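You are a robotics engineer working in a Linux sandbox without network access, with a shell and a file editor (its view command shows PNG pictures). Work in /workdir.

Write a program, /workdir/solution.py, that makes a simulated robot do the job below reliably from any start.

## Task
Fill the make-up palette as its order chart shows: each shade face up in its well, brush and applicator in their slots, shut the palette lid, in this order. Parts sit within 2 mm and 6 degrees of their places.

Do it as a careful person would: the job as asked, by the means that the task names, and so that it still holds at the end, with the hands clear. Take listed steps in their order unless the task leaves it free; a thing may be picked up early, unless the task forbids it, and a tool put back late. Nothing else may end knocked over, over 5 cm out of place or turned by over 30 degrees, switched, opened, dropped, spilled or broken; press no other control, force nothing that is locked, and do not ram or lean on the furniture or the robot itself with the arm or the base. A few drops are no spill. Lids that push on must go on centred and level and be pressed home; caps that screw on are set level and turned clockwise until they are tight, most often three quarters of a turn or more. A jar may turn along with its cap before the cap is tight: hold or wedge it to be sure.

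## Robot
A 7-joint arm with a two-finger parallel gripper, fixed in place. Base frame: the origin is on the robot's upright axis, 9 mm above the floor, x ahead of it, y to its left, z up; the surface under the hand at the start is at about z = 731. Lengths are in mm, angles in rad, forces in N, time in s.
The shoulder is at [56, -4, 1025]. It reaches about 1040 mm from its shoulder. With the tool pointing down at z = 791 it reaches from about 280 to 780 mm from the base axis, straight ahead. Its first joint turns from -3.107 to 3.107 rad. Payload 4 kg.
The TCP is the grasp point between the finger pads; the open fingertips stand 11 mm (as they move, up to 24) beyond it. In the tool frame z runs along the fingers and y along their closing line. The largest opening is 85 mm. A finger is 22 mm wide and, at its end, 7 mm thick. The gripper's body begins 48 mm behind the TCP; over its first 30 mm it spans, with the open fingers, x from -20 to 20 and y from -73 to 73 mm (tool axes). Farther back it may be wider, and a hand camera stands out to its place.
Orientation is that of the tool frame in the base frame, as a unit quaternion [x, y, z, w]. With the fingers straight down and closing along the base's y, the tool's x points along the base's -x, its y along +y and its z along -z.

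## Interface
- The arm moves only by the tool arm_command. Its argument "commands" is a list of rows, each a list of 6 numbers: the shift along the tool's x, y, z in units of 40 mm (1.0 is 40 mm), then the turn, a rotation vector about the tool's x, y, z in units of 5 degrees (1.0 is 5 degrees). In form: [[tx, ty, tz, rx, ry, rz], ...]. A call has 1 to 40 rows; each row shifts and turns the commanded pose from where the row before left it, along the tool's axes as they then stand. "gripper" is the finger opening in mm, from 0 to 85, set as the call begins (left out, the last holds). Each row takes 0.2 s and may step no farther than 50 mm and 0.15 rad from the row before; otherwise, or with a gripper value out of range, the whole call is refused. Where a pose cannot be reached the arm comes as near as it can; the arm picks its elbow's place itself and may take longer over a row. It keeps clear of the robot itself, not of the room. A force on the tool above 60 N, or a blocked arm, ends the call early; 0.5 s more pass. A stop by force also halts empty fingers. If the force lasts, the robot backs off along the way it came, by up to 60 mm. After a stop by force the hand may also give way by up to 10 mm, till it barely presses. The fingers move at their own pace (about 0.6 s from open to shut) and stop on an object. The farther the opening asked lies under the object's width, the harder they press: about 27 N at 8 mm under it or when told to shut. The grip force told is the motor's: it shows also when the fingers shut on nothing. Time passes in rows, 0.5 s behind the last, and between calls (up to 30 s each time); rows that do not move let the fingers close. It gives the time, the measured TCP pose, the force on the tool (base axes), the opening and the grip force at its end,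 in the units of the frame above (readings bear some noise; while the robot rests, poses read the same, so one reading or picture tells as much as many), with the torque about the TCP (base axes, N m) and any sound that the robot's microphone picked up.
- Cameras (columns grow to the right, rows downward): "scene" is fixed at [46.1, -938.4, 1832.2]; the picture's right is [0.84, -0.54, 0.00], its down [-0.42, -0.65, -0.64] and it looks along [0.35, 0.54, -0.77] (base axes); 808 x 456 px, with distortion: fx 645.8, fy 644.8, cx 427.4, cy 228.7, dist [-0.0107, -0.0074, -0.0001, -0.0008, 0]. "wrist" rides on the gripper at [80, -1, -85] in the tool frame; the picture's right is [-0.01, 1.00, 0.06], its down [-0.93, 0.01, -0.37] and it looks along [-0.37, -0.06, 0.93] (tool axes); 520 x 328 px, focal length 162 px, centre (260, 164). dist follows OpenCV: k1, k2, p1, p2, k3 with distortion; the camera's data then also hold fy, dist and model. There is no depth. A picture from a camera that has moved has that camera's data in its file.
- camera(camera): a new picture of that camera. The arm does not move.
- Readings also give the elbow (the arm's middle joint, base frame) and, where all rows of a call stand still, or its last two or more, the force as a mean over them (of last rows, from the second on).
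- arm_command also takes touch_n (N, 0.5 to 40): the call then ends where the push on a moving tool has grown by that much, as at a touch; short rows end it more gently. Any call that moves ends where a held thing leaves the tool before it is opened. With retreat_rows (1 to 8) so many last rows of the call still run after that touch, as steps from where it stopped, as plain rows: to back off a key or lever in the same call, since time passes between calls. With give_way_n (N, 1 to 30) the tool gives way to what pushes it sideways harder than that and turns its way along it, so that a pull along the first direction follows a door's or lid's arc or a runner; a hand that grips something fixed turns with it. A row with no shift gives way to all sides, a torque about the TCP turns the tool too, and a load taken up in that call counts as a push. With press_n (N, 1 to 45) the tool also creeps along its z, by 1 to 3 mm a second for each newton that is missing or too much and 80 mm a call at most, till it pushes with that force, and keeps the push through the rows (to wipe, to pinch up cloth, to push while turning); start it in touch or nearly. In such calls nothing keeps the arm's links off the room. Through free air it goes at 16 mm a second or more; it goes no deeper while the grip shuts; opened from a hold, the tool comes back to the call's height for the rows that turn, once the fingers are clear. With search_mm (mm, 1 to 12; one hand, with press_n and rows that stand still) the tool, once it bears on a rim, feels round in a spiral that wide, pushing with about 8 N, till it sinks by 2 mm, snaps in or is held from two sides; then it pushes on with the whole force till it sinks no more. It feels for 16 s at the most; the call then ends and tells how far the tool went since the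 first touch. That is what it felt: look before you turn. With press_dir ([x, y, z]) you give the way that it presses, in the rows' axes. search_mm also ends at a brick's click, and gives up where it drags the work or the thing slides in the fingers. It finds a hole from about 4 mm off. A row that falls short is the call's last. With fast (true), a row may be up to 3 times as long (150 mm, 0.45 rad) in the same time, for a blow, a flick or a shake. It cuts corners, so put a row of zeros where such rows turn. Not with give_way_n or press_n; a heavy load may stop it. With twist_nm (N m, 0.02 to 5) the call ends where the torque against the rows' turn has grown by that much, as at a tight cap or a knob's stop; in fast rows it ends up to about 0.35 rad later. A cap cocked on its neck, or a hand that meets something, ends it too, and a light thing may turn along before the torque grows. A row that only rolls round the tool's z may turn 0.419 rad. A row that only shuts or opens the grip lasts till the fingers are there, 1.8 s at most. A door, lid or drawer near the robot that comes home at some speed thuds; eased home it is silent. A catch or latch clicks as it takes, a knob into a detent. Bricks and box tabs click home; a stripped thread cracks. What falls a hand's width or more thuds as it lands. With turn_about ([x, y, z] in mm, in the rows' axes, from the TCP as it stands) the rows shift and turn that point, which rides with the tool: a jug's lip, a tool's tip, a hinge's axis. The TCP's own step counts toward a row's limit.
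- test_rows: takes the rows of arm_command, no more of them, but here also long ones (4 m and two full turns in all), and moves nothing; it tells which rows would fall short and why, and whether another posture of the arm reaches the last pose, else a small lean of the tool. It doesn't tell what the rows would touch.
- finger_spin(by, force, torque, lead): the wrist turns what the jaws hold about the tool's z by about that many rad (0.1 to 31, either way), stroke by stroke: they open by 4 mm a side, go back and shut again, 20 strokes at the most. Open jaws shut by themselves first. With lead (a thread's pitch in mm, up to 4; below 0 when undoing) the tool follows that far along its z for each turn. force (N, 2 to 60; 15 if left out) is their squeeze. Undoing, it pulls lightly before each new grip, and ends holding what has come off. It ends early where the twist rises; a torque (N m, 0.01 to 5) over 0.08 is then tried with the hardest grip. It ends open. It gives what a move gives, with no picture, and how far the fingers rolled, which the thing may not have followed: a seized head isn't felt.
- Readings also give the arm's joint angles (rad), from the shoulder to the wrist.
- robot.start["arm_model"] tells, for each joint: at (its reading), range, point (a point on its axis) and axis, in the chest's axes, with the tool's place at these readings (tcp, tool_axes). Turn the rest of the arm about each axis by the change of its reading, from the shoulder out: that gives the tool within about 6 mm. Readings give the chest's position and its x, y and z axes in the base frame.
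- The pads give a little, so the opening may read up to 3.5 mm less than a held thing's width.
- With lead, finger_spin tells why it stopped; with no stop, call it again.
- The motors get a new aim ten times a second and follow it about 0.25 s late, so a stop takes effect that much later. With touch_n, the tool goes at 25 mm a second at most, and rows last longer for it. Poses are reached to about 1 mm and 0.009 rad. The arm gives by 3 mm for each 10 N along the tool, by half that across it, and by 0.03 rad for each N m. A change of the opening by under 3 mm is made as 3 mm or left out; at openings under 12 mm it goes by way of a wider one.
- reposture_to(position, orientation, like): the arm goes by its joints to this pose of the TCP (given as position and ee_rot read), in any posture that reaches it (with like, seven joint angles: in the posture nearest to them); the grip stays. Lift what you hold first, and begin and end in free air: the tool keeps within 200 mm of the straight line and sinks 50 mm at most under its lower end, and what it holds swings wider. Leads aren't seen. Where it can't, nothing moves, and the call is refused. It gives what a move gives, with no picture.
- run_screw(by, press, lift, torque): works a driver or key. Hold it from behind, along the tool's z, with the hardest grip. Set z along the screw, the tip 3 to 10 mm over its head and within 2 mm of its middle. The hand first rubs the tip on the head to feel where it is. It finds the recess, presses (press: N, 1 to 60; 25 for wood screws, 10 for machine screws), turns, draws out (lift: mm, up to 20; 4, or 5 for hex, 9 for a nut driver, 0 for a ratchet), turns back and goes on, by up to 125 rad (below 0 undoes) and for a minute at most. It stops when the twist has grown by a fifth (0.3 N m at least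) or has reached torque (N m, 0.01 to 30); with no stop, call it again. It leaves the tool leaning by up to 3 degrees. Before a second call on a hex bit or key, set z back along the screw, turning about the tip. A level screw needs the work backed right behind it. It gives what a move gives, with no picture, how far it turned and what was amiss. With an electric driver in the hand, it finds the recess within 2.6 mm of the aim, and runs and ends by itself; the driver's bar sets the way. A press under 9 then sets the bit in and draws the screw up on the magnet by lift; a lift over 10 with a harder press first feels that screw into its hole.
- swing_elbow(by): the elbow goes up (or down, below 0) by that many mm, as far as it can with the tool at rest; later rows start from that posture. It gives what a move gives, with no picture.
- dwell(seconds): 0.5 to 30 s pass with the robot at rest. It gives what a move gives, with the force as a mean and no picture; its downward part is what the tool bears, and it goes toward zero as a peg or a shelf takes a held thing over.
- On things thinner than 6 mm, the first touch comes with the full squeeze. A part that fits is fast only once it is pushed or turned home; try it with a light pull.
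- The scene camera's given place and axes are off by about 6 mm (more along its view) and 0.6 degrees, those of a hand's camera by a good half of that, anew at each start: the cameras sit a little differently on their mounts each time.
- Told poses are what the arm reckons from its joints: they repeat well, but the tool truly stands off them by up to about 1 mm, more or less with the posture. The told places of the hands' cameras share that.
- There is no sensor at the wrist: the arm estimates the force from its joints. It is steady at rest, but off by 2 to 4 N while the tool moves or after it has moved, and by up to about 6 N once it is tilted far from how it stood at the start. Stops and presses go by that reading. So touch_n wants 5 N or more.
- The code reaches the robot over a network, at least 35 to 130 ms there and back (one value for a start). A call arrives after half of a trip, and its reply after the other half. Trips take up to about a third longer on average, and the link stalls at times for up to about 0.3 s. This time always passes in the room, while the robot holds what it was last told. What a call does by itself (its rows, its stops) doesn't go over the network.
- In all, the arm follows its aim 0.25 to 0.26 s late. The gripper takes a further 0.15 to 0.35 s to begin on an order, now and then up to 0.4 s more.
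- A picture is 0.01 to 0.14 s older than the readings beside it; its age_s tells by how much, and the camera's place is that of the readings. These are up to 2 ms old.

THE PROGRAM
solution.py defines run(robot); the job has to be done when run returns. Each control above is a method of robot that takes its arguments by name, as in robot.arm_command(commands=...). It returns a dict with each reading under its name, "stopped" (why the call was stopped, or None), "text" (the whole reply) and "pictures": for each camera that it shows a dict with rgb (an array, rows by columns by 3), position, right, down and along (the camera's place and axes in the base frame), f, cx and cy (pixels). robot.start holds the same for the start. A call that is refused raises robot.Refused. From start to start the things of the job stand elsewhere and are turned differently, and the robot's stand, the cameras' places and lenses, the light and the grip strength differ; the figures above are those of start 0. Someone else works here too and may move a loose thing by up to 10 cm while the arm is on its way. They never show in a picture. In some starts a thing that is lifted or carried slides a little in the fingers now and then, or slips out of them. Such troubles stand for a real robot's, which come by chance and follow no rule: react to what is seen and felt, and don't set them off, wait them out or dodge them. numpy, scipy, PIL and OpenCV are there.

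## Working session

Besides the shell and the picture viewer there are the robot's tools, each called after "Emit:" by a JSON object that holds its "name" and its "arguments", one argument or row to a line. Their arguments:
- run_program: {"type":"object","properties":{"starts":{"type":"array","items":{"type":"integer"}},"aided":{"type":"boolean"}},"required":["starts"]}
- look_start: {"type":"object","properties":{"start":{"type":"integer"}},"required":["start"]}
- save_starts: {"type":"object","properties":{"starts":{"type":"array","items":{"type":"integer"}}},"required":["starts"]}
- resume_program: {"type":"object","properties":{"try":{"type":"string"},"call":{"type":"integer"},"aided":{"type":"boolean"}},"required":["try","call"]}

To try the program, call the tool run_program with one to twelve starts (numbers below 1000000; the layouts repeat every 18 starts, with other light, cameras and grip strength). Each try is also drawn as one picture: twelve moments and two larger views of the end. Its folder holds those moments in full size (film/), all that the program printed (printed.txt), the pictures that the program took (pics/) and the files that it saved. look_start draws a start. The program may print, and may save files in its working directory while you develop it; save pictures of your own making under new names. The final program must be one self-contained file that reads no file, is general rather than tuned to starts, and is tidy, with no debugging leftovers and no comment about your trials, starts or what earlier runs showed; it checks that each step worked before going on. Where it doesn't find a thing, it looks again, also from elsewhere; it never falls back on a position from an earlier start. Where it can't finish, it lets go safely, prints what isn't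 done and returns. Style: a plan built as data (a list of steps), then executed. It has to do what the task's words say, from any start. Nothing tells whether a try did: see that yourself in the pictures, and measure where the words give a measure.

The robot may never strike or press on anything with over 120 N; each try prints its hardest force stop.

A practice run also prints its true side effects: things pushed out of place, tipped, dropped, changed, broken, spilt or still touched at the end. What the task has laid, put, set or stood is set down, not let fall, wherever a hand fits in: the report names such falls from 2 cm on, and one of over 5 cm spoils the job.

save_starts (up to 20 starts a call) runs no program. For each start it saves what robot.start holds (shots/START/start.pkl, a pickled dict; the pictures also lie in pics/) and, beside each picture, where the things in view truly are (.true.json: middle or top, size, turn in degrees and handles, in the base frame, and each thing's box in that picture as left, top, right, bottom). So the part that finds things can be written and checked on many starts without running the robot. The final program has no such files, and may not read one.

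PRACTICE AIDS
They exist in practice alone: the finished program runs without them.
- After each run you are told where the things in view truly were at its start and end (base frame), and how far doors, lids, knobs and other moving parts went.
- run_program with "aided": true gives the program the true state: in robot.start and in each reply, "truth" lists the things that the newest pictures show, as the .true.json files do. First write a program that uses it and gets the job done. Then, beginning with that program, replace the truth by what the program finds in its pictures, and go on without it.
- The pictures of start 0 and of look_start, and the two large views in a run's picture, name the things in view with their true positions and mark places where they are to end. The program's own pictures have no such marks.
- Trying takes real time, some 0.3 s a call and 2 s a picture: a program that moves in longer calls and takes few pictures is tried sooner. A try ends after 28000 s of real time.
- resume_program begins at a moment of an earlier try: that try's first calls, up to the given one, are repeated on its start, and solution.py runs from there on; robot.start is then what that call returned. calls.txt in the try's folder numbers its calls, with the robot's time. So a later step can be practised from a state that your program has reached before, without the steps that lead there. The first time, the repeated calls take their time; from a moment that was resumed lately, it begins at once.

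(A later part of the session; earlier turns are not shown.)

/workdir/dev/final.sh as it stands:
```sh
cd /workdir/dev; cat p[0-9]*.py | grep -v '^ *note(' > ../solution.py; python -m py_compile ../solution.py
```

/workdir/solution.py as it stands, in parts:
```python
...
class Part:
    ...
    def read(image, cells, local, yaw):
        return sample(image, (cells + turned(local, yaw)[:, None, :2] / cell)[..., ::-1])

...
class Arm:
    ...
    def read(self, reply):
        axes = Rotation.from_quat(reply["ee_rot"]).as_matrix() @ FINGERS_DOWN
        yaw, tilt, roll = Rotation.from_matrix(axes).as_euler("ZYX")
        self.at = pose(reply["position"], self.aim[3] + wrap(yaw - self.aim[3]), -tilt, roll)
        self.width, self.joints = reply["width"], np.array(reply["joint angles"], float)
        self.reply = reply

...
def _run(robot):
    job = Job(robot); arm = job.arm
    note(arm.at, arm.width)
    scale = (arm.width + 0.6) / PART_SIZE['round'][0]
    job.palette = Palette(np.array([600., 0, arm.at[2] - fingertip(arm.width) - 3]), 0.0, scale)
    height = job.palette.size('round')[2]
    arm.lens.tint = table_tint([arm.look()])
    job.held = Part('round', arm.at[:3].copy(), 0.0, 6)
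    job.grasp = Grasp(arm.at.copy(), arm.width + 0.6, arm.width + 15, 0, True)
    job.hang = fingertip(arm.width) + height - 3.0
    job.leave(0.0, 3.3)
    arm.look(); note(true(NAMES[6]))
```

Emit:
{"name": "resume_program", "arguments": {
  "try": "035_start720025",
  "call": 288,
  "aided": true
}}

```text
start 720025: the program ran to its end; ended at 418 s after 7 calls; force stops 0; side effects: none; picture: runs/044_start720025/film.png
truly, at the start (base frame, mm): cream eyeshadow middle [427.0, 49.0, 739.0], turned -83.0 degrees; gold eyeshadow middle [761.0, 306.0, 739.0], turned -86.0 degrees; orange eyeshadow middle [783.0, 219.0, 739.0], turned -83.0 degrees; pink eyeshadow middle [342.0, 195.0, 739.0], turned -83.0 degrees; red eyeshadow middle [781.0, 146.0, 739.0], turned 59.0 degrees; purple eyeshadow middle [680.0, -142.0, 739.0], turned -161.0 degrees; teal eyeshadow middle [439.0, -33.0, 739.0], turned -126.0 degrees; brown eyeshadow middle [553.0, -183.0, 739.0], turned 60.0 degrees; black eyeshadow middle [608.0, 356.0, 739.0], turned 144.0 degrees; pink blusher middle [730.0, 103.0, 739.0], turned -128.0 degrees; brown bronzer middle [751.0, -114.0, 739.0], turned -168.0 degrees; eye brush middle [447.0, -156.0, 738.0], turned -131.0 degrees; sponge applicator middle [700.0, -240.0, 738.0], turned -60.0 degrees; palette lid middle [674.0, 56.0, 800.0], turned to 116.6 degrees (shut 0.0, open 125.0); green eyeshadow middle [661.0, 240.0, 739.0], turned -71.0 degrees; palette case middle [584.0, 58.0, 744.0], turned -91.0 degrees
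truly, at the end (base frame, mm): cream eyeshadow middle [617.0, 101.0, 749.0], turned -84.0 degrees; gold eyeshadow middle [761.0, 306.0, 739.0], turned -86.0 degrees; orange eyeshadow middle [616.0, 35.0, 749.0], turned -74.0 degrees; pink eyeshadow middle [584.0, 101.0, 749.0], turned -100.0 degrees; red eyeshadow middle [781.0, 146.0, 739.0], turned 59.0 degrees; purple eyeshadow middle [582.0, 35.0, 749.0], turned -163.0 degrees; teal eyeshadow middle [551.0, 102.0, 749.0], turned -128.0 degrees; brown eyeshadow middle [553.0, -183.0, 739.0], turned 60.0 degrees; black eyeshadow middle [608.0, 356.0, 739.0], turned 144.0 degrees; pink blusher middle [607.0, -4.0, 749.0], turned -91.0 degrees; brown bronzer middle [557.0, -3.0, 749.0], turned 89.0 degrees; eye brush middle [447.0, -156.0, 738.0], turned -131.0 degrees; sponge applicator middle [700.0, -240.0, 738.0], turned -60.0 degrees; palette lid middle [669.0, 55.0, 803.0], turned to 111.0 degrees (shut 0.0, open 125.0); palette case middle [583.0, 57.0, 744.0], turned -91.0 degrees; blue eyeshadow middle [586.0, -132.0, 739.0], turned -71.0 degrees
truly, parts that move: palette lid turns from 0 (shut) to 125 (open) degrees: 116.6 at the start, 111 to 116.6 on the way, 111 at the end
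```

```bash
cd /workdir; cut -c1-260 runs/044_start720025/dev.txt; cat runs/036_start720025/printed.txt | cut -c1-200 | head -20; cat runs/037_start720025/printed.txt | cut -c1-200 | head; cat runs/039_start720025/printed.txt | cut -c1-200 | head -20; tail -12 runs/039_start720025/calls.txt
```

```text
[582.8   37.5  777.3   -0.02  -0.     0.  ] 26.5
   #1 picture 1
leave purple eyeshadow G([582.8  37.5 777.3] [-1. -0.  0.] w27.1 o42 tw0 True)
   #2 picture 2
   #3 arm_ 1 {'gripper': 30.4} t 414.9 [582.6, 37.5, 776.5] w 30.8 F [1.0, 0.9, 1.3] q7 -0.7   
   #4 arm_ 5 {} t 416.5 [582.8, 36.9, 792.0] w 30.8 F [-1.5, -0.5, -0.9] q7 -0.7   
   #5 picture 3
cling purple eyeshadow 28.9 3.3 30.8 TRUE [[582.0, 35.0, 749.0], -163.0, 0] [[52, 49, 41, 35, 25, 23, 24, 29, 31, 30, 29, 13, 7, 4, 5, 5], [54, 52, 44, 36, 26, 23, 24, 26, 26, 26, 25, 12, 5, 4, 3, 4]]
   #6 arm_ 4 {} t 417.9 [582.5, 37.4, 824.1] w 30.8 F [-0.7, 0.6, -0.1] q7 -0.7   
   #7 picture 4
TRUE [[582.0, 35.0, 749.0], -163.0, 0]
start 413.5 [582.8, 37.5, 777.3] 26.5 [1.0, 0.4, 1.8] [{'centre': [583.0, 38.0, 752.0], 'size': [26.0, 26.0, 8.0], 'tilt': 1}]
open 414.8 [582.6, 37.6, 776.5] 29.5 [1.4, 0.3, 1.5] [{'centre': [582.0, 35.0, 751.0], 'size': [26.0, 26.0, 8.0], 'tilt': 1}]
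up2 415.8 [582.6, 37.5, 778.8] 29.5 [-0.4, -0.1, 1.3] [{'centre': [582.0, 35.0, 752.0], 'size': [26.0, 26.0, 8.0], 'tilt': 4}]
wider 416.9 [582.6, 37.5, 778.7] 36.8 [-0.5, 0.1, 1.3] [{'centre': [582.0, 31.0, 753.0], 'size': [26.0, 26.0, 8.0], 'tilt': 3}]
up14 417.9 [582.3, 37.4, 790.9] 36.8 [-1.0, -0.2, 0.6] [{'centre': [581.0, 31.0, 765.0], 'size': [26.0, 26.0, 8.0], 'tilt': 4}]
rest 419.5 [582.3, 37.5, 790.8] 36.8 [-1.0, -0.2, 0.5] [{'centre': [581.0, 31.0, 765.0], 'size': [26.0, 26.0, 8.0], 'tilt': 6}]
rest 421.2 [582.3, 37.5, 790.8] 36.8 [-0.9, -0.2, 0.6] [{'centre': [581.0, 31.0, 765.0], 'size': [26.0, 26.0, 8.0], 'tilt': 6}]
rest 422.8 [582.3, 37.5, 790.8] 36.8 [-1.0, -0.3, 0.6] [{'centre': [581.0, 31.0, 765.0], 'size': [26.0, 26.0, 8.0], 'tilt': 7}]
rest 424.5 [582.3, 37.5, 790.8] 36.8 [-0.9, -0.2, 0.5] [{'centre': [581.0, 31.0, 765.0], 'size': [26.0, 26.0, 8.0], 'tilt': 7}]
rest 426.1 [582.3, 37.5, 790.8] 36.8 [-1.1, -0.3, 0.7] [{'centre': [583.0, 36.0, 749.0], 'size': [26.0, 26.0, 8.0], 'tilt': 0}]
rest 427.8 [582.3, 37.5, 790.8] 36.8 [-1.0, -0.2, 0.6] [{'centre': [583.0, 36.0, 749.0], 'size': [26.0, 26.0, 8.0], 'tilt': 0}]
rest 429.4 [582.3, 37.5, 790.8] 36.8 [-1.0, -0.1, 0.6] [{'centre': [583.0, 36.0, 749.0], 'size': [26.0, 26.0, 8.0], 'tilt': 0}]
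rest 431.1 [582.3, 37.5, 790.8] 36.8 [-1.0, -0.2, 0.6] [{'centre': [583.0, 36.0, 749.0], 'size': [26.0, 26.0, 8.0], 'tilt': 0}]
start 413.5 [582.8, 37.5, 777.3] 26.5 [1.0, 0.4, 1.8] [([583.0, 38.0, 752.0], 1), ([608.0, -2.0, 749.0], 0), ([557.0, -1.0, 749.0], 0)]
open 414.8 [582.6, 37.6, 776.5] 29.5 [1.5, 0.3, 1.5] [([582.0, 35.0, 751.0], 1), ([607.0, -4.0, 749.0], 0), ([557.0, -3.0, 749.0], 0)]
wider 416.1 [582.4, 37.1, 776.7] 32.8 [0.6, 0.5, 1.8] [([582.0, 36.0, 749.0], 0), ([607.0, -4.0, 749.0], 0), ([556.0, -3.0, 749.0], 0)]
wider 417.1 [582.4, 37.2, 776.8] 36.8 [0.6, 0.4, 1.8] [([582.0, 36.0, 749.0], 0), ([607.0, -4.0, 749.0], 0), ([556.0, -3.0, 749.0], 0)]
up8 418.2 [582.7, 37.3, 785.0] 36.8 [-1.6, 0.5, -0.2] [([582.0, 36.0, 749.0], 0), ([607.0, -4.0, 749.0], 0), ([556.0, -3.0, 749.0], 0)]
[[-3.05433, 3.05433], [-2.19911, 2.19911], [-3.05433, 3.05433], [0.03491, 2.53073], [-3.05433, 3.05433], [-2.04204, 2.04204], [-3.05433, 3.05433]]
1.0 [-0.883  0.672 -1.578  1.587 -2.47  -1.567 -0.707]
{'stopped': None, 'text': 'would fall short: row 13, 14, 15, 16, 17, 18, 23, 24, 25 (row 13: joint 4 at its end (1 is at the shoulder); short by 6.0 mm and 0.209 rad; no clear posture reaches the last
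{'stopped': None, 'text': 'would fall short: row 5, 6, 15, 16 (row 5: joint 4, 7 at its end (1 is at the shoulder); short by 5.0 mm and 0.157 rad; another posture of the arm reaches the last pose)', '
{'stopped': None, 'text': 'would fall short: row 3, 4, 5, 6, 13, 14, 15 (row 3: joint 4 at its end (1 is at the shoulder); short by 3.0 mm and 0.14 rad; another posture of the arm reaches the last pos
(330, 0) [(-150, 'would fall short: row ', False), (-120, 'every row is in reach', False), (-90, 'every row is in reach', False), (-60, 'would fall short: row ', False), (-30, 'would fall short: row '
(430, 0) [(-150, 'would fall short: row ', False), (-120, 'every row is in reach', False), (-90, 'every row is in reach', False), (-60, 'every row is in reach', False), (-30, 'every row is in reach', 
(550, 0) [(-150, 'every row is in reach', False), (-120, 'every row is in reach', False), (-90, 'every row is in reach', False), (-60, 'every row is in reach', True), (-30, 'would fall short: row ', F
(680, 0) [(-150, 'would fall short: row ', False), (-120, 'every row is in reach', False), (-90, 'every row is in reach', True), (-60, 'would fall short: row ', False), (-30, 'would fall short: row ',
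39 19.0 s test_rows
40 19.1 s test_rows
41 19.1 s test_rows
42 19.2 s test_rows
43 19.3 s test_rows
44 19.4 s test_rows
45 19.4 s test_rows
46 19.5 s test_rows
47 19.6 s test_rows
48 19.6 s test_rows
49 19.7 s test_rows
50 19.8 s test_rows
```

```bash
cd /workdir; sed -i 's/scale = (arm.width + 0.6)/scale = (26.3)/; s/Grasp(arm.at.copy(), arm.width + 0.6/Grasp(arm.at.copy(), 26.3/' solution.py; tail -12 solution.py
```

```text
def _run(robot):
    job = Job(robot); arm = job.arm
    note(arm.at, arm.width)
    scale = (26.3) / PART_SIZE['round'][0]
    job.palette = Palette(np.array([600., 0, arm.at[2] - fingertip(arm.width) - 3]), 0.0, scale)
    height = job.palette.size('round')[2]
    arm.lens.tint = table_tint([arm.look()])
    job.held = Part('round', arm.at[:3].copy(), 0.0, 6)
    job.grasp = Grasp(arm.at.copy(), 26.3, arm.width + 15, 0, True)
    job.hang = fingertip(arm.width) + height - 3.0
    job.leave(0.0, 3.3)
    arm.look(); note(true(NAMES[6]))
```

Emit:
{"name": "resume_program", "arguments": {
  "try": "035_start720025",
  "call": 288,
  "aided": true
}}

```text
start 720025: the program ran to its end; ended at 424 s after 11 calls; force stops 0; side effects: none; picture: runs/045_start720025/film.png
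truly, at the start (base frame, mm): cream eyeshadow middle [427.0, 49.0, 739.0], turned -83.0 degrees; gold eyeshadow middle [761.0, 306.0, 739.0], turned -86.0 degrees; orange eyeshadow middle [783.0, 219.0, 739.0], turned -83.0 degrees; pink eyeshadow middle [342.0, 195.0, 739.0], turned -83.0 degrees; red eyeshadow middle [781.0, 146.0, 739.0], turned 59.0 degrees; purple eyeshadow middle [680.0, -142.0, 739.0], turned -161.0 degrees; teal eyeshadow middle [439.0, -33.0, 739.0], turned -126.0 degrees; brown eyeshadow middle [553.0, -183.0, 739.0], turned 60.0 degrees; black eyeshadow middle [608.0, 356.0, 739.0], turned 144.0 degrees; pink blusher middle [730.0, 103.0, 739.0], turned -128.0 degrees; brown bronzer middle [751.0, -114.0, 739.0], turned -168.0 degrees; eye brush middle [447.0, -156.0, 738.0], turned -131.0 degrees; sponge applicator middle [700.0, -240.0, 738.0], turned -60.0 degrees; palette lid middle [674.0, 56.0, 800.0], turned to 116.6 degrees (shut 0.0, open 125.0); green eyeshadow middle [661.0, 240.0, 739.0], turned -71.0 degrees; palette case middle [584.0, 58.0, 744.0], turned -91.0 degrees
truly, at the end (base frame, mm): cream eyeshadow middle [617.0, 101.0, 749.0], turned -84.0 degrees; gold eyeshadow middle [761.0, 306.0, 739.0], turned -86.0 degrees; orange eyeshadow middle [615.0, 35.0, 749.0], turned -74.0 degrees; pink eyeshadow middle [584.0, 101.0, 749.0], turned -100.0 degrees; red eyeshadow middle [781.0, 146.0, 739.0], turned 59.0 degrees; purple eyeshadow middle [583.0, 35.0, 749.0], turned -162.0 degrees; teal eyeshadow middle [551.0, 102.0, 749.0], turned -128.0 degrees; brown eyeshadow middle [553.0, -183.0, 739.0], turned 60.0 degrees; black eyeshadow middle [608.0, 356.0, 739.0], turned 144.0 degrees; pink blusher middle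 [607.0, -4.0, 749.0], turned -91.0 degrees; brown bronzer middle [556.0, -3.0, 749.0], turned 89.0 degrees; eye brush middle [447.0, -156.0, 738.0], turned -131.0 degrees; sponge applicator middle [700.0, -240.0, 738.0], turned -60.0 degrees; palette lid middle [668.0, 55.0, 803.0], turned to 111.0 degrees (shut 0.0, open 125.0); palette case middle [583.0, 57.0, 744.0], turned -91.0 degrees; blue eyeshadow middle [586.0, -132.0, 739.0], turned -71.0 degrees
truly, parts that move: palette lid turns from 0 (shut) to 125 (open) degrees: 116.6 at the start, 111 to 116.6 on the way, 111 at the end
```

```bash
cd /workdir; cut -c1-260 runs/045_start720025/dev.txt
```

```text
[582.8   37.5  777.3   -0.02  -0.     0.  ] 26.5
   #1 picture 1
leave purple eyeshadow G([582.8  37.5 777.3] [-1. -0.  0.] w26.3 o42 tw0 True)
   #2 picture 2
   #3 arm_ 1 {'gripper': 29.8} t 414.9 [582.6, 37.6, 776.5] w 29.5 F [1.1, 1.3, 1.3] q7 -0.7   
   #4 arm_ 5 {} t 416.5 [582.6, 36.9, 791.6] w 29.5 F [-1.6, -0.6, -0.8] q7 -0.7   
   #5 picture 3
cling purple eyeshadow 4.21 3.3 29.5 TRUE [[582.0, 34.0, 766.0], -162.0, 4] [[6, 6, 5, 5, 5, 6, 7, 9, 8, 6, 6, 6, 6, 5, 6, 6], [5, 5, 4, 3, 3, 4, 4, 4, 4, 4, 4, 4, 4, 4, 4, 3]]
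   #6 arm_ 11 {'touch_n': 6} t 419.3 [582.5, 37.7, 776.7] w 29.5 F [-0.1, 0.3, 0.2] q7 -0.7   
   #7 arm_ 1 {'gripper': 33.5} t 420.6 [582.5, 37.7, 776.8] w 33.5 F [0.0, 0.3, 0.1] q7 -0.7   
   #8 arm_ 5 {} t 422.2 [582.4, 37.6, 792.4] w 33.5 F [1.6, -1.1, -1.7] q7 -0.7   
   #9 picture 4
cling purple eyeshadow 28.42 3.3 33.5 TRUE [[583.0, 35.0, 749.0], -162.0, 0] [[49, 40, 40, 25, 24, 23, 29, 31, 31, 29, 20, 9, 5, 3, 4, 4], [52, 46, 37, 30, 25, 23, 24, 27, 28, 26, 18, 8, 4, 2, 3, 3]]
   #10 arm_ 4 {} t 423.6 [582.4, 37.3, 824.4] w 33.5 F [0.6, -0.5, 0.3] q7 -0.7   
   #11 picture 5
TRUE [[583.0, 35.0, 749.0], -162.0, 0]
```

```bash
cd /workdir; mkdir -p dev/bak45 && cp dev/p[0-9]*.py dev/bak45/; bash dev/final.sh; wc -l solution.py; awk 'length>100{print FILENAME": "FNR}' solution.py; grep -nE "note\(|NAMES|true\(|truth|pickle|open\(" solution.py | grep -v "take_note\|lid_is_open"; python -m pyflakes solution.py 2>&1 | head; python - <<'E'
import ast,re,collections
s=open('/workdir/solution.py').read(); t=ast.parse(s)
names=collections.Counter(re.findall(r'[A-Za-z_]\w*',s))
for n in ast.walk(t):
    if isinstance(n,(ast.FunctionDef,ast.ClassDef)) and names[n.name]<2: print('unused',n.name)
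    if isinstance(n,ast.Name) and isinstance(n.ctx,ast.Store) and names[n.id]<2: print('unused var',n.id,n.lineno)
    if isinstance(n,ast.FunctionDef):
        st={x.id for x in ast.walk(n) if isinstance(x,ast.Name) and isinstance(x.ctx,ast.Store)}|{a.arg for a in n.args.args}
        ld={x.id for x in ast.walk(n) if isinstance(x,ast.Name) and isinstance(x.ctx,ast.Load)}
        for v in st-ld-{'_','self'}: print('local',n.name,v)
E
sed -n 1,188p solution.py
```

```text
1842 solution.py
python3.13: No module named pyflakes
unused run
"""Fill a make-up palette as its order chart shows, then shut its lid.

The hand camera surveys the table, is calibrated on the palette and reads the chart. The order
becomes a list of steps, and each step checks its own outcome. Lengths are in mm, angles in rad.
A pose is [x, y, z, yaw, tilt, roll]; with all angles zero the fingers point down and the camera
is on the robot's side of the hand.
"""
import itertools
from contextlib import suppress
from dataclasses import dataclass, field, replace
from functools import cached_property, lru_cache

import cv2
import numpy as np
from scipy import ndimage
from scipy.optimize import least_squares
from scipy.spatial import Delaunay, cKDTree
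from scipy.spatial.transform import Rotation

DEG = np.pi / 180
UP = np.array([0.0, 0.0, 1.0])
FINGERS_DOWN = np.diag([-1.0, 1.0, -1.0])
SEEN_BOXES = 10                         # so many boxes of the hand can show in its camera
ARM_GIVE = 0.3                          # along the tool, for each newton
TABLE_GUESS = 740.0                     # only for the first look; the height is then measured
BARE = np.array([62.5, 0.0, 0.0])       # Lab colour of the table in a balanced picture

# The product's proportions at scale 1; its real scale is measured. In the palette's own axes the
# first runs from the front edge to the hinge, the second to the left.
CASE_HALF = (60.0, 95.0)
CASE_TOP = 15.0
HINGE = 61.5
JIG_RIM = 16.0
LID_LENGTH, LID_THICKNESS, LID_STOP = 122.0, 8.0, 125 * DEG
CLASP = (125.5, 5.0)                    # out from the hinge, and over the lid's inner side
WELL_DEPTH, WELL_PLAY = 4.6, 0.6
PART_SIZE = {"round": (28.0, 28.0, 8.0), "oblong": (46.0, 34.0, 8.0), "tool": (48.0, 10.0, 6.0)}
PAN_RIM, FACE_DROP = 1.0, 0.5
HANDLE_MIDDLE, HANDLE_END, TIP_MIDDLE = (-7.0, 0.0, 0.0), 10.0, (18.5, 0.0, 0.0)
CHART_HALF_WIDTH, CHART_TOP = 125.0, 100.0
WELLS = ([("oblong", a, -63.5) for a in (27.0, -27.0)]
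         + [("round", a, b) for b in (47.0, -23.0, 12.0) for a in (35.0, 0.0, -35.0)]
         + [("tool", a, 77.3) for a in (27.0, -27.0)])


class Trouble(Exception):
    """A step did not work out."""


# ------------------------------------------------------------------------------------ geometry

def wrap(angle, period=2 * np.pi):
    return (angle + period / 2) % period - period / 2


def heading(yaw):
    return np.array([np.cos(yaw), np.sin(yaw), 0.0])


def turned(points, yaw):
    """Points turned about the upright axis."""
    c, s = np.cos(yaw), np.sin(yaw)
    return np.asarray(points, float) @ np.array([[c, s, 0], [-s, c, 0], [0, 0, 1]])


def at_height(point, z):
    return np.array([point[0], point[1], z], float)


def pose(point, yaw=0.0, tilt=0.0, roll=0.0):
    return np.array([point[0], point[1], point[2], yaw, tilt, roll], float)


def shifted(p, shift):
    return np.r_[p[:3] + shift, p[3:]]


def tool_axes(p):
    """The tool's axes, as columns, for one pose or many."""
    angles = np.asarray(p)[..., 3:] * [1, -1, 1]
    return Rotation.from_euler("ZYX", angles).as_matrix() @ FINGERS_DOWN


def line_through(poses, step, turn):
    """Poses on the straight lines through the given ones, at most `step` and `turn` apart."""
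    path = [np.array(poses[:1])]
    for a, b in zip(poses[:-1], poses[1:]):
        count = max(np.linalg.norm(b[:3] - a[:3]) / step, np.abs(b[3:] - a[3:]).sum() / turn)
        path.append(np.linspace(a, b, int(np.ceil(count)) + 1)[1:])
    return np.vstack(path)


def box_gap(points, low, high):
    """Distance of points from a box; below zero inside it."""
    beyond = np.maximum(np.subtract(low, points), np.subtract(points, high))
    return np.linalg.norm(beyond.clip(0), axis=-1) + beyond.max(-1).clip(max=0)


def circle_outline(radius, count=32):
    """Points and outward normals of a level circle."""
    normals = np.array([heading(a) for a in np.arange(count) * 2 * np.pi / count])
    return radius * normals, normals


def box_outline(half_length, half_width, corner=2.0, spacing=2.5):
    """Points and outward normals of a level rectangle, without its corners."""
    points, normals = [], []
    for side in range(4):
        out, half = (half_length, half_width) if side % 2 == 0 else (half_width, half_length)
        normal, along = heading(side * np.pi / 2), heading((side + 1) * np.pi / 2)
        count = max(3, int(2 * (half - corner) / spacing) + 1)
        for t in np.linspace(corner - half, half - corner, count):
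            points.append(out * normal + t * along)
            normals.append(normal)
    return np.array(points), np.array(normals)


def part_outline(kind, grow=0.0):
    length, width, _ = PART_SIZE[kind]
    if kind == "round":
        return circle_outline(width / 2 + grow)
    return box_outline(length / 2 + grow, width / 2 + grow)


def disc(radius):
    size = 2 * int(round(radius)) + 1
    return cv2.getStructuringElement(cv2.MORPH_ELLIPSE, (size, size))


class Grid:
    """A level raster in the base frame: rows along x, columns along y."""

    def __init__(self, low, high, cell):
        self.low, self.cell = np.array(low[:2], float), cell
        xs, ys = (np.arange(low[i], high[i], cell) for i in (0, 1))
        self.xy = np.stack(np.meshgrid(xs, ys, indexing="ij"), -1)
        self.shape = self.xy.shape[:2]

    def points(self, z):
        return np.dstack([self.xy, np.full(self.shape, z)])

    def index(self, points):
        ij = np.rint((points[..., :2] - self.low) / self.cell).astype(int)
        return np.clip(ij[..., 0], 0, self.shape[0] - 1), np.clip(ij[..., 1], 0, self.shape[1] - 1)


# ---------------------------------------------------------------------------------------- hand

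def fingertip(opening):
    """How far the fingertips stand beyond the TCP."""
    return float(np.interp(opening, [0, 12, 30, 45, 60, 72, 85],
                           [23.8, 23.9, 23.2, 21.3, 18.5, 15.4, 10.8]))


def behind_tips(tips, opening):
    """The pose that puts the fingertips at the given one."""
    return shifted(tips, -fingertip(opening) * tool_axes(tips)[:, 2])


def hand_boxes(opening):
    """The hand as boxes (low corner, high corner) in the tool frame, from the fingers back."""
    tip, gap = fingertip(opening), opening / 2
    finger = [(11, 7, tip - 19, tip), (11, 13, tip - 38, tip - 19),
              (14, 22, tip - 46, tip - 36), (20, 31, tip - 68, tip - 43)]
    boxes = []
    for half, thick, back, front in finger:
        boxes.append(((-half, gap, back), (half, gap + thick, front)))
        boxes.append(((-half, -gap - thick, back), (half, -gap, front)))
    knuckle = max(64.0, gap + 31)
    return boxes + [((-20, -knuckle, -95), (20, knuckle, -50)),
                    ((-38, -38, -140), (38, 38, -80)),
                    ((-58, -20, -130), (-38, 20, -78)),
                    ((62, -20, -120), (105, 20, -73)),
                    ((38, -48, -170), (82, 48, -120)),
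                    ((-42, -42, -300), (42, 42, -140))]


@lru_cache(maxsize=None)
def hand_points(opening, laden):
    """Points on the hand's surface, and on that of the largest part if it is `laden`."""
    tip = fingertip(opening)
    load = [((-28, -opening / 2, tip - 5), (28, opening / 2, tip + 6))] if laden else []
    points = []
    for low, high in hand_boxes(opening) + load:
        ticks = [np.linspace(a, b, int((b - a) / 14) + 2) for a, b in zip(low, high)]
        box = np.array(list(itertools.product(*ticks)))
        points.append(box[np.any((box == low) | (box == high), axis=1)])
    return np.vstack(points)
```

```bash
cd /workdir; cp solution.py dev/final_v4.py; md5sum solution.py
```

```text
a31cf10622f495072777a1ecb6e23a18  solution.py
```

Emit:
{"name": "run_program", "arguments": {
  "starts": [720027,720028,720029,720030,720031,720032,720033,720034,720035]
}}

```text
start 720027: the program ran to its end; ended at 751 s after 527 calls; force stops 0; side effects: none; picture: runs/046_start720027/film.png
truly, at the start (base frame, mm): cream eyeshadow middle [444.0, 313.0, 738.0], turned -168.0 degrees; gold eyeshadow middle [479.0, 389.0, 738.0], turned -93.0 degrees; orange eyeshadow middle [837.0, 288.0, 738.0], turned 5.0 degrees; pink eyeshadow middle [757.0, -34.0, 738.0], turned 110.0 degrees; red eyeshadow middle [409.0, -68.0, 738.0], turned -150.0 degrees; purple eyeshadow middle [466.0, 208.0, 738.0], turned -2.0 degrees; teal eyeshadow middle [452.0, 121.0, 738.0], turned 144.0 degrees; brown eyeshadow middle [727.0, -333.0, 738.0], turned -155.0 degrees; black eyeshadow middle [594.0, -146.0, 738.0], turned 74.0 degrees; pink blusher middle [460.0, -9.0, 738.0], turned 27.0 degrees; brown bronzer middle [575.0, 297.0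, 738.0], turned -29.0 degrees; eye brush middle [691.0, -154.0, 736.0], turned -53.0 degrees; sponge applicator middle [540.0, -169.0, 736.0], turned -89.0 degrees; palette lid middle [706.0, 44.0, 803.0], turned to 121.1 degrees (shut 0.0, open 125.0)
truly, at the end (base frame, mm): cream eyeshadow middle [639.0, 95.0, 749.0], turned 174.0 degrees; gold eyeshadow middle [638.0, 58.0, 749.0], turned -110.0 degrees; orange eyeshadow middle [636.0, 21.0, 749.0], turned 9.0 degrees; pink eyeshadow middle [602.0, 97.0, 749.0], turned 76.0 degrees; red eyeshadow middle [600.0, 59.0, 749.0], turned -151.0 degrees; purple eyeshadow middle [599.0, 22.0, 749.0], turned -20.0 degrees; teal eyeshadow middle [565.0, 98.0, 749.0], turned 141.0 degrees; brown eyeshadow middle [563.0, 61.0, 749.0], turned -102.0 degrees; black eyeshadow middle [562.0, 24.0, 749.0], turned 87.0 degrees; pink blusher middle [626.0, -22.0, 749.0], turned 88.0 degrees; brown bronzer middle [568.0, -20.0, 749.0], turned -92.0 degrees; eye brush middle [632.0, 127.0, 748.0], turned -92.0 degrees; sponge applicator middle [575.0, 130.0, 748.0], turned -93.0 degrees; palette lid middle [599.0, 47.0, 756.0], turned to -0.0 degrees (shut 0.0, open 125.0); palette case middle [600.0, 47.0, 743.0], turned -92.0 degrees; blue eyeshadow middle [521.0, -121.0, 738.0], turned -65.0 degrees
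truly, parts that move: palette lid turns from 0 (shut) to 125 (open) degrees: 121.1 at the start, -0 to 125 on the way, -0 at the end
The palette is filled and shut.

start 720028: the program ran to its end; ended at 821 s after 554 calls; force stops 0; side effects: none; picture: runs/046_start720028/film.png
truly, at the start (base frame, mm): cream eyeshadow middle [617.0, -345.0, 748.0], turned -109.0 degrees; gold eyeshadow middle [700.0, 155.0, 748.0], turned -12.0 degrees; orange eyeshadow middle [627.0, -223.0, 748.0], turned 82.0 degrees; pink eyeshadow middle [594.0, -406.0, 748.0], turned -140.0 degrees; red eyeshadow middle [713.0, 357.0, 748.0], turned 50.0 degrees; purple eyeshadow middle [405.0, 76.0, 748.0], turned -107.0 degrees; teal eyeshadow middle [787.0, 118.0, 748.0], turned 71.0 degrees; brown eyeshadow middle [429.0, -117.0, 748.0], turned -123.0 degrees; black eyeshadow middle [689.0, 238.0, 748.0], turned -79.0 degrees; pink blusher middle [532.0, -279.0, 748.0], turned -114.0 degrees; brown bronzer middle [443.0, 168.0, 748.0], turned -109.0 degrees; eye brush middle [448.0, -201.0, 747.0], turned -88.0 degrees; sponge applicator middle [684.0, -262.0, 747.0], turned -88.0 degrees; palette lid middle [675.0, -43.0, 811.0], turned to 125.0 degrees (shut 0.0, open 125.0); blue eyeshadow middle [551.0, -192.0, 748.0], turned -89.0 degrees
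truly, at the end (base frame, mm): cream eyeshadow middle [601.0, 8.0, 759.0], turned -93.0 degrees; gold eyeshadow middle [602.0, -30.0, 759.0], turned -12.0 degrees; orange eyeshadow middle [602.0, -67.0, 759.0], turned 98.0 degrees; pink eyeshadow middle [564.0, 8.0, 759.0], turned -111.0 degrees; red eyeshadow middle [565.0, -30.0, 759.0], turned 43.0 degrees; purple eyeshadow middle [564.0, -68.0, 759.0], turned -108.0 degrees; teal eyeshadow middle [526.0, 8.0, 759.0], turned 135.0 degrees; brown eyeshadow middle [527.0, -31.0, 759.0], turned 126.0 degrees; black eyeshadow middle [527.0, -68.0, 759.0], turned -94.0 degrees; pink blusher middle [594.0, -111.0, 759.0], turned -89.0 degrees; brown bronzer middle [536.0, -111.0, 759.0], turned -89.0 degrees; eye brush middle [594.0, 42.0, 758.0], turned -90.0 degrees; sponge applicator middle [534.0, 41.0, 758.0], turned -90.0 degrees; palette lid middle [563.0, -43.0, 766.0], turned to -0.0 degrees (shut 0.0, open 125.0); palette case middle [565.0, -43.0, 754.0], turned -89.0 degrees; blue eyeshadow middle [551.0, -192.0, 748.0], turned -89.0 degrees
truly, parts that move: palette lid turns from 0 (shut) to 125 (open) degrees: 125 at the start, 0 to 125 on the way, -0 at the end
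Setback in step 'fill the front centre round well': stopped in row 6: the held thing left the tool; the commanded pose is now the measured one
The palette is filled and shut.

start 720029: the program ran to its end; ended at 720 s after 526 calls; force stops 0; side effects: none; picture: runs/046_start720029/film.png
truly, at the start (base frame, mm): cream eyeshadow middle [345.0, -89.0, 746.0], turned -35.0 degrees; gold eyeshadow middle [433.0, -172.0, 746.0], turned 38.0 degrees; orange eyeshadow middle [423.0, -102.0, 746.0], turned -139.0 degrees; pink eyeshadow middle [445.0, 178.0, 746.0], turned -44.0 degrees; red eyeshadow middle [372.0, 277.0, 746.0], turned 22.0 degrees; purple eyeshadow middle [777.0, -197.0, 746.0], turned 33.0 degrees; teal eyeshadow middle [466.0, 110.0, 746.0], turned -2.0 degrees; brown eyeshadow middle [598.0, 388.0, 746.0], turned 143.0 degrees; black eyeshadow middle [591.0, 290.0, 746.0], turned 67.0 degrees; pink blusher middle [748.0, 175.0, 746.0], turned -65.0 degrees; brown bronzer middle [434.0, -40.0, 746.0], turned 37.0 degrees; eye brush middle [547.0, -215.0, 745.0], turned -70.0 degrees; sponge applicator middle [524.0, -164.0, 745.0], turned -63.0 degrees; palette lid middle [678.0, 45.0, 808.0], turned to 118.4 degrees (shut 0.0, open 125.0); palette case middle [582.0, 47.0, 751.0], turned -92.0 degrees; blue eyeshadow middle [501.0, -102.0, 746.0], turned -83.0 degrees
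truly, at the end (base frame, mm): cream eyeshadow middle [617.0, 93.0, 756.0], turned -22.0 degrees; gold eyeshadow middle [617.0, 59.0, 756.0], turned 47.0 degrees; orange eyeshadow middle [616.0, 25.0, 756.0], turned -133.0 degrees; pink eyeshadow middle [583.0, 94.0, 756.0], turned -61.0 degrees; red eyeshadow middle [582.0, 60.0, 756.0], turned -2.0 degrees; purple eyeshadow middle [581.0, 26.0, 756.0], turned 34.0 degrees; teal eyeshadow middle [550.0, 95.0, 756.0], turned -5.0 degrees; brown eyeshadow middle [549.0, 61.0, 756.0], turned 127.0 degrees; black eyeshadow middle [548.0, 27.0, 756.0], turned 50.0 degrees; pink blusher middle [607.0, -15.0, 756.0], turned 89.0 degrees; brown bronzer middle [554.0, -13.0, 756.0], turned 88.0 degrees; eye brush middle [611.0, 123.0, 755.0], turned -92.0 degrees; sponge applicator middle [557.0, 125.0, 755.0], turned -92.0 degrees; palette lid middle [581.0, 48.0, 762.0], turned to -0.0 degrees (shut 0.0, open 125.0); palette case middle [582.0, 48.0, 751.0], turned -92.0 degrees; blue eyeshadow middle [501.0, -102.0, 746.0], turned -83.0 degrees
truly, parts that move: palette lid turns from 0 (shut) to 125 (open) degrees: 118.4 at the start, -0 to 119.6 on the way, -0 at the end
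Setback in step 'fill the hinge-side oblong well': the fingers did not close on the part
The palette is filled and shut.

start 720030: the program ran to its end; ended at 781 s after 568 calls; force stops 0; side effects: none; picture: runs/046_start720030/film.png
truly, at the start (base frame, mm): cream eyeshadow middle [484.0, -52.0, 739.0], turned -40.0 degrees; gold eyeshadow middle [460.0, 381.0, 739.0], turned -96.0 degrees; orange eyeshadow middle [660.0, 394.0, 739.0], turned 79.0 degrees; pink eyeshadow middle [439.0, 318.0, 739.0], turned -121.0 degrees; red eyeshadow middle [405.0, 476.0, 739.0], turned -8.0 degrees; purple eyeshadow middle [386.0, -41.0, 739.0], turned -51.0 degrees; teal eyeshadow middle [549.0, 569.0, 739.0], turned -128.0 degrees; brown eyeshadow middle [335.0, -110.0, 739.0], turned 26.0 degrees; black eyeshadow middle [642.0, 331.0, 739.0], turned -94.0 degrees; pink blusher middle [775.0, 46.0, 739.0], turned -40.0 degrees; brown bronzer middle [695.0, 469.0, 739.0], turned -118.0 degrees; eye brush middle [606.0, 2.0, 738.0], turned -98.0 degrees; sponge applicator middle [574.0, -132.0, 747.0], turned -92.0 degrees; palette lid middle [651.0, 201.0, 800.0], turned to 125.0 degrees (shut 0.0, open 125.0); price ticket middle [628.0, -287.0, 761.0], turned -89.0 degrees; stepped side panel middle [635.0, -364.0, 798.0], turned -89.0 degrees
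truly, at the end (base frame, mm): cream eyeshadow middle [578.0, 248.0, 750.0], turned -39.0 degrees; gold eyeshadow middle [578.0, 211.0, 750.0], turned -113.0 degrees; orange eyeshadow middle [580.0, 175.0, 750.0], turned 144.0 degrees; pink eyeshadow middle [542.0, 247.0, 750.0], turned -119.0 degrees; red eyeshadow middle [542.0, 211.0, 750.0], turned -41.0 degrees; purple eyeshadow middle [543.0, 174.0, 750.0], turned -49.0 degrees; teal eyeshadow middle [505.0, 247.0, 750.0], turned -132.0 degrees; brown eyeshadow middle [506.0, 210.0, 750.0], turned 43.0 degrees; black eyeshadow middle [507.0, 173.0, 750.0], turned -6.0 degrees; pink blusher middle [572.0, 132.0, 750.0], turned -89.0 degrees; brown bronzer middle [516.0, 131.0, 750.0], turned -89.0 degrees; eye brush middle [570.0, 279.0, 749.0], turned -89.0 degrees; sponge applicator middle [513.0, 278.0, 749.0], turned -89.0 degrees; palette lid middle [542.0, 198.0, 756.0], turned to -0.0 degrees (shut 0.0, open 125.0); palette case middle [543.0, 198.0, 744.0], turned -89.0 degrees; blue eyeshadow middle [512.0, 11.0, 739.0], turned -80.0 degrees
truly, parts that move: palette lid turns from 0 (shut) to 125 (open) degrees: 125 at the start, -0 to 125 on the way, -0 at the end
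Setback in step 'fill the front oblong well': stopped in row 5: the held thing left the tool; the commanded pose is now the measured one
Setback in step 'fill the hinge-side right round well': the fingers did not close on the part
Setback in step 'fill the hinge-side right round well': stopped in row 4: the held thing left the tool; the commanded pose is now the measured one
The palette is filled and shut.

start 720031: the program ran to its end; ended at 850 s after 588 calls; force stops 0; side effects: none; picture: runs/046_start720031/film.png
truly, at the start (base frame, mm): cream eyeshadow middle [496.0, 149.0, 737.0], turned 148.0 degrees; gold eyeshadow middle [588.0, 480.0, 737.0], turned 22.0 degrees; orange eyeshadow middle [801.0, -33.0, 737.0], turned 20.0 degrees; pink eyeshadow middle [729.0, -43.0, 737.0], turned -13.0 degrees; red eyeshadow middle [419.0, 250.0, 737.0], turned -38.0 degrees; purple eyeshadow middle [621.0, -29.0, 737.0], turned -59.0 degrees; teal eyeshadow middle [728.0, 429.0, 737.0], turned 125.0 degrees; brown eyeshadow middle [502.0, 225.0, 737.0], turned 72.0 degrees; black eyeshadow middle [599.0, 368.0, 737.0], turned 171.0 degrees; pink blusher middle [405.0, 81.0, 737.0], turned 66.0 degrees; brown bronzer middle [608.0, 534.0, 737.0], turned -111.0 degrees; eye brush middle [656.0, -107.0, 743.0], turned -50.0 degrees; sponge applicator middle [636.0, -196.0, 736.0], turned -81.0 degrees; palette lid middle [697.0, 173.0, 803.0], turned to 112.2 degrees (shut 0.0, open 125.0); blue eyeshadow middle [530.0, 10.0, 737.0], turned -139.0 degrees; grey swab cup middle [565.0, -351.0, 753.0], turned -138.0 degrees
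truly, at the end (base frame, mm): cream eyeshadow middle [639.0, 216.0, 747.0], turned 138.0 degrees; gold eyeshadow middle [641.0, 182.0, 747.0], turned 2.0 degrees; orange eyeshadow middle [643.0, 147.0, 747.0], turned 28.0 degrees; pink eyeshadow middle [604.0, 214.0, 747.0], turned -8.0 degrees; red eyeshadow middle [606.0, 179.0, 747.0], turned -54.0 degrees; purple eyeshadow middle [609.0, 145.0, 747.0], turned -45.0 degrees; teal eyeshadow middle [570.0, 211.0, 747.0], turned 134.0 degrees; brown eyeshadow middle [572.0, 177.0, 747.0], turned 56.0 degrees; black eyeshadow middle [574.0, 142.0, 747.0], turned 153.0 degrees; pink blusher middle [638.0, 106.0, 747.0], turned 94.0 degrees; brown bronzer middle [585.0, 103.0, 747.0], turned -86.0 degrees; eye brush middle [629.0, 245.0, 746.0], turned -86.0 degrees; sponge applicator middle [575.0, 243.0, 746.0], turned -86.0 degrees; palette lid middle [606.0, 167.0, 754.0], turned to -0.0 degrees (shut 0.0, open 125.0); palette case middle [607.0, 167.0, 742.0], turned -86.0 degrees; blue eyeshadow middle [530.0, 10.0, 737.0], turned -139.0 degrees
truly, parts that move: palette lid turns from 0 (shut) to 125 (open) degrees: 112.2 at the start, -0 to 114.6 on the way, -0 at the end
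Setback in step 'fill the hinge-side oblong well': the fingers did not close on the part
Setback in step 'fill the front oblong well': stopped in row 6: the arm was blocked (hand on something outside); the commanded pose is now the measured one
Setback in step 'fill the front oblong well': stopped in row 6: the arm was blocked (hand on something outside); the commanded pose is now the measured one
The palette is filled and shut.

start 720032: the program ran to its end; ended at 771 s after 548 calls; force stops 0; side effects: none; picture: runs/046_start720032/film.png
truly, at the start (base frame, mm): cream eyeshadow middle [838.0, -215.0, 749.0], turned -26.0 degrees; gold eyeshadow middle [722.0, -110.0, 749.0], turned -167.0 degrees; orange eyeshadow middle [721.0, 121.0, 749.0], turned -115.0 degrees; pink eyeshadow middle [686.0, 292.0, 749.0], turned 35.0 degrees; red eyeshadow middle [506.0, 240.0, 749.0], turned 67.0 degrees; purple eyeshadow middle [562.0, -166.0, 749.0], turned 113.0 degrees; teal eyeshadow middle [456.0, -60.0, 749.0], turned 3.0 degrees; brown eyeshadow middle [489.0, 319.0, 749.0], turned -111.0 degrees; black eyeshadow middle [655.0, -141.0, 749.0], turned -53.0 degrees; pink blusher middle [684.0, 395.0, 749.0], turned -173.0 degrees; brown bronzer middle [578.0, 378.0, 749.0], turned 117.0 degrees; eye brush middle [647.0, -182.0, 748.0], turned -87.0 degrees; sponge applicator middle [735.0, -214.0, 748.0], turned -101.0 degrees; palette lid middle [685.0, 57.0, 813.0], turned to 119.6 degrees (shut 0.0, open 125.0); blue eyeshadow middle [510.0, -90.0, 749.0], turned -69.0 degrees; grey swab cup middle [561.0, -513.0, 766.0], turned -52.0 degrees
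truly, at the end (base frame, mm): cream eyeshadow middle [615.0, 98.0, 760.0], turned 11.0 degrees; gold eyeshadow middle [619.0, 63.0, 760.0], turned 139.0 degrees; orange eyeshadow middle [622.0, 27.0, 760.0], turned -164.0 degrees; pink eyeshadow middle [580.0, 95.0, 760.0], turned 26.0 degrees; red eyeshadow middle [584.0, 60.0, 760.0], turned 59.0 degrees; purple eyeshadow middle [587.0, 24.0, 760.0], turned 119.0 degrees; teal eyeshadow middle [544.0, 91.0, 760.0], turned 8.0 degrees; brown eyeshadow middle [548.0, 56.0, 760.0], turned -121.0 degrees; black eyeshadow middle [551.0, 21.0, 760.0], turned -42.0 degrees; pink blusher middle [618.0, -14.0, 760.0], turned -84.0 degrees; brown bronzer middle [563.0, -20.0, 760.0], turned 96.0 degrees; eye brush middle [605.0, 128.0, 759.0], turned -84.0 degrees; sponge applicator middle [550.0, 123.0, 759.0], turned -84.0 degrees; palette lid middle [584.0, 47.0, 767.0], turned to -0.0 degrees (shut 0.0, open 125.0); palette case middle [585.0, 47.0, 755.0], turned -84.0 degrees; blue eyeshadow middle [510.0, -90.0, 749.0], turned -69.0 degrees
truly, parts that move: palette lid turns from 0 (shut) to 125 (open) degrees: 119.6 at the start, -0 to 125 on the way, -0 at the end
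Setback in step 'fill the front right round well': stopped in row 4: the held thing left the tool; the commanded pose is now the measured one
Setback in step 'fill the front tool slot': stopped in row 3: the held thing left the tool; the commanded pose is now the measured one
The palette is filled and shut.

start 720033: the program ran to its end; ended at 675 s after 499 calls; force stops 0; side effects: none; picture: runs/046_start720033/film.png
truly, at the start (base frame, mm): cream eyeshadow middle [601.0, 479.0, 737.0], turned -9.0 degrees; gold eyeshadow middle [635.0, 4.0, 737.0], turned 142.0 degrees; orange eyeshadow middle [615.0, 360.0, 737.0], turned 25.0 degrees; pink eyeshadow middle [553.0, -116.0, 737.0], turned -160.0 degrees; red eyeshadow middle [456.0, 183.0, 737.0], turned -15.0 degrees; purple eyeshadow middle [469.0, 332.0, 737.0], turned -65.0 degrees; teal eyeshadow middle [491.0, 485.0, 737.0], turned -134.0 degrees; brown eyeshadow middle [480.0, 94.0, 737.0], turned 86.0 degrees; black eyeshadow middle [563.0, 401.0, 737.0], turned 106.0 degrees; pink blusher middle [516.0, 587.0, 737.0], turned -23.0 degrees; brown bronzer middle [736.0, -91.0, 737.0], turned -101.0 degrees; eye brush middle [605.0, -91.0, 736.0], turned -87.0 degrees; sponge applicator middle [747.0, -208.0, 736.0], turned -86.0 degrees; palette lid middle [711.0, 164.0, 801.0], turned to 118.4 degrees (shut 0.0, open 125.0); blue eyeshadow middle [517.0, 11.0, 737.0], turned -71.0 degrees; grey swab cup middle [539.0, -352.0, 756.0], turned -34.0 degrees
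truly, at the end (base frame, mm): cream eyeshadow middle [647.0, 209.0, 748.0], turned 6.0 degrees; gold eyeshadow middle [648.0, 174.0, 748.0], turned 139.0 degrees; orange eyeshadow middle [650.0, 139.0, 748.0], turned 4.0 degrees; pink eyeshadow middle [612.0, 208.0, 748.0], turned -157.0 degrees; red eyeshadow middle [613.0, 173.0, 748.0], turned -33.0 degrees; purple eyeshadow middle [614.0, 138.0, 748.0], turned -84.0 degrees; teal eyeshadow middle [577.0, 207.0, 748.0], turned -160.0 degrees; brown eyeshadow middle [578.0, 171.0, 748.0], turned 77.0 degrees; black eyeshadow middle [579.0, 137.0, 748.0], turned 88.0 degrees; pink blusher middle [643.0, 97.0, 748.0], turned -88.0 degrees; brown bronzer middle [589.0, 95.0, 748.0], turned -88.0 degrees; eye brush middle [639.0, 240.0, 747.0], turned -88.0 degrees; sponge applicator middle [584.0, 238.0, 747.0], turned -88.0 degrees; palette lid middle [613.0, 161.0, 754.0], turned to -0.0 degrees (shut 0.0, open 125.0); palette case middle [614.0, 161.0, 743.0], turned -88.0 degrees; blue eyeshadow middle [517.0, 11.0, 737.0], turned -71.0 degrees
truly, parts that move: palette lid turns from 0 (shut) to 125 (open) degrees: 118.4 at the start, -0 to 125 on the way, -0 at the end
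The palette is filled and shut.

start 720034: the program ran to its end; ended at 663 s after 491 calls; force stops 0; side effects: none; picture: runs/046_start720034/film.png
truly, at the start (base frame, mm): cream eyeshadow middle [532.0, -228.0, 751.0], turned 127.0 degrees; gold eyeshadow middle [524.0, 364.0, 751.0], turned -122.0 degrees; orange eyeshadow middle [420.0, 207.0, 751.0], turned 36.0 degrees; pink eyeshadow middle [717.0, 9.0, 751.0], turned -70.0 degrees; red eyeshadow middle [394.0, -262.0, 751.0], turned -149.0 degrees; purple eyeshadow middle [346.0, 213.0, 751.0], turned -24.0 degrees; teal eyeshadow middle [406.0, 119.0, 751.0], turned 5.0 degrees; brown eyeshadow middle [659.0, 288.0, 751.0], turned -42.0 degrees; black eyeshadow middle [453.0, -87.0, 751.0], turned -157.0 degrees; pink blusher middle [423.0, 7.0, 751.0], turned -156.0 degrees; brown bronzer middle [672.0, -135.0, 751.0], turned 26.0 degrees; eye brush middle [697.0, -216.0, 750.0], turned -125.0 degrees; sponge applicator middle [650.0, -266.0, 750.0], turned -74.0 degrees; palette lid middle [676.0, 99.0, 816.0], turned to 120.2 degrees (shut 0.0, open 125.0); blue eyeshadow middle [589.0, -75.0, 751.0], turned -30.0 degrees; palette case middle [573.0, 91.0, 757.0], turned -86.0 degrees
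truly, at the end (base frame, mm): cream eyeshadow middle [605.0, 143.0, 762.0], turned 145.0 degrees; gold eyeshadow middle [607.0, 106.0, 762.0], turned -132.0 degrees; orange eyeshadow middle [610.0, 70.0, 762.0], turned 16.0 degrees; pink eyeshadow middle [568.0, 140.0, 762.0], turned -120.0 degrees; red eyeshadow middle [571.0, 104.0, 762.0], turned -133.0 degrees; purple eyeshadow middle [573.0, 68.0, 762.0], turned -36.0 degrees; teal eyeshadow middle [532.0, 138.0, 762.0], turned -7.0 degrees; brown eyeshadow middle [535.0, 101.0, 762.0], turned -54.0 degrees; black eyeshadow middle [537.0, 65.0, 762.0], turned -152.0 degrees; pink blusher middle [604.0, 26.0, 762.0], turned -86.0 degrees; brown bronzer middle [549.0, 23.0, 762.0], turned 93.0 degrees; eye brush middle [595.0, 174.0, 761.0], turned -86.0 degrees; sponge applicator middle [537.0, 170.0, 761.0], turned -86.0 degrees; palette lid middle [571.0, 91.0, 769.0], turned to -0.0 degrees (shut 0.0, open 125.0); palette case middle [572.0, 91.0, 757.0], turned -86.0 degrees; blue eyeshadow middle [589.0, -75.0, 751.0], turned -30.0 degrees
truly, parts that move: palette lid turns from 0 (shut) to 125 (open) degrees: 120.2 at the start, -0 to 125 on the way, -0 at the end
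The palette is filled and shut.

start 720035: the program ran to its end; ended at 761 s after 539 calls; force stops 0; side effects: none; picture: runs/046_start720035/film.png
truly, at the start (base frame, mm): cream eyeshadow middle [719.0, 170.0, 746.0], turned 172.0 degrees; gold eyeshadow middle [679.0, -490.0, 746.0], turned -36.0 degrees; orange eyeshadow middle [672.0, 245.0, 746.0], turned 81.0 degrees; pink eyeshadow middle [472.0, -61.0, 746.0], turned 70.0 degrees; red eyeshadow middle [752.0, -190.0, 746.0], turned -175.0 degrees; purple eyeshadow middle [641.0, 37.0, 746.0], turned -7.0 degrees; teal eyeshadow middle [526.0, 42.0, 746.0], turned -160.0 degrees; brown eyeshadow middle [485.0, -153.0, 746.0], turned -122.0 degrees; black eyeshadow middle [665.0, -361.0, 746.0], turned 75.0 degrees; pink blusher middle [828.0, 53.0, 746.0], turned 13.0 degrees; brown bronzer middle [438.0, 121.0, 746.0], turned -118.0 degrees; eye brush middle [712.0, -417.0, 745.0], turned -69.0 degrees; sponge applicator middle [607.0, -353.0, 745.0], turned -68.0 degrees; palette lid middle [698.0, -139.0, 808.0], turned to 113.3 degrees (shut 0.0, open 125.0); palette case middle [612.0, -131.0, 751.0], turned -95.0 degrees; blue eyeshadow middle [606.0, -276.0, 746.0], turned -75.0 degrees
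truly, at the end (base frame, mm): cream eyeshadow middle [649.0, -90.0, 755.0], turned 165.0 degrees; gold eyeshadow middle [647.0, -123.0, 755.0], turned -37.0 degrees; orange eyeshadow middle [644.0, -155.0, 755.0], turned 62.0 degrees; pink eyeshadow middle [617.0, -87.0, 755.0], turned 65.0 degrees; red eyeshadow middle [614.0, -120.0, 755.0], turned -132.0 degrees; purple eyeshadow middle [611.0, -152.0, 755.0], turned -12.0 degrees; teal eyeshadow middle [585.0, -84.0, 755.0], turned -163.0 degrees; brown eyeshadow middle [581.0, -117.0, 755.0], turned -115.0 degrees; black eyeshadow middle [579.0, -149.0, 755.0], turned 87.0 degrees; pink blusher middle [632.0, -193.0, 755.0], turned 85.0 degrees; brown bronzer middle [582.0, -188.0, 755.0], turned -95.0 degrees; eye brush middle [645.0, -61.0, 755.0], turned -95.0 degrees; sponge applicator middle [594.0, -57.0, 755.0], turned -95.0 degrees; palette lid middle [612.0, -131.0, 762.0], turned to -0.0 degrees (shut 0.0, open 125.0); palette case middle [613.0, -131.0, 751.0], turned -95.0 degrees; blue eyeshadow middle [606.0, -276.0, 746.0], turned -75.0 degrees
truly, parts that move: palette lid turns from 0 (shut) to 125 (open) degrees: 113.3 at the start, -0 to 113.8 on the way, -0 at the end
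The palette is filled and shut.
```

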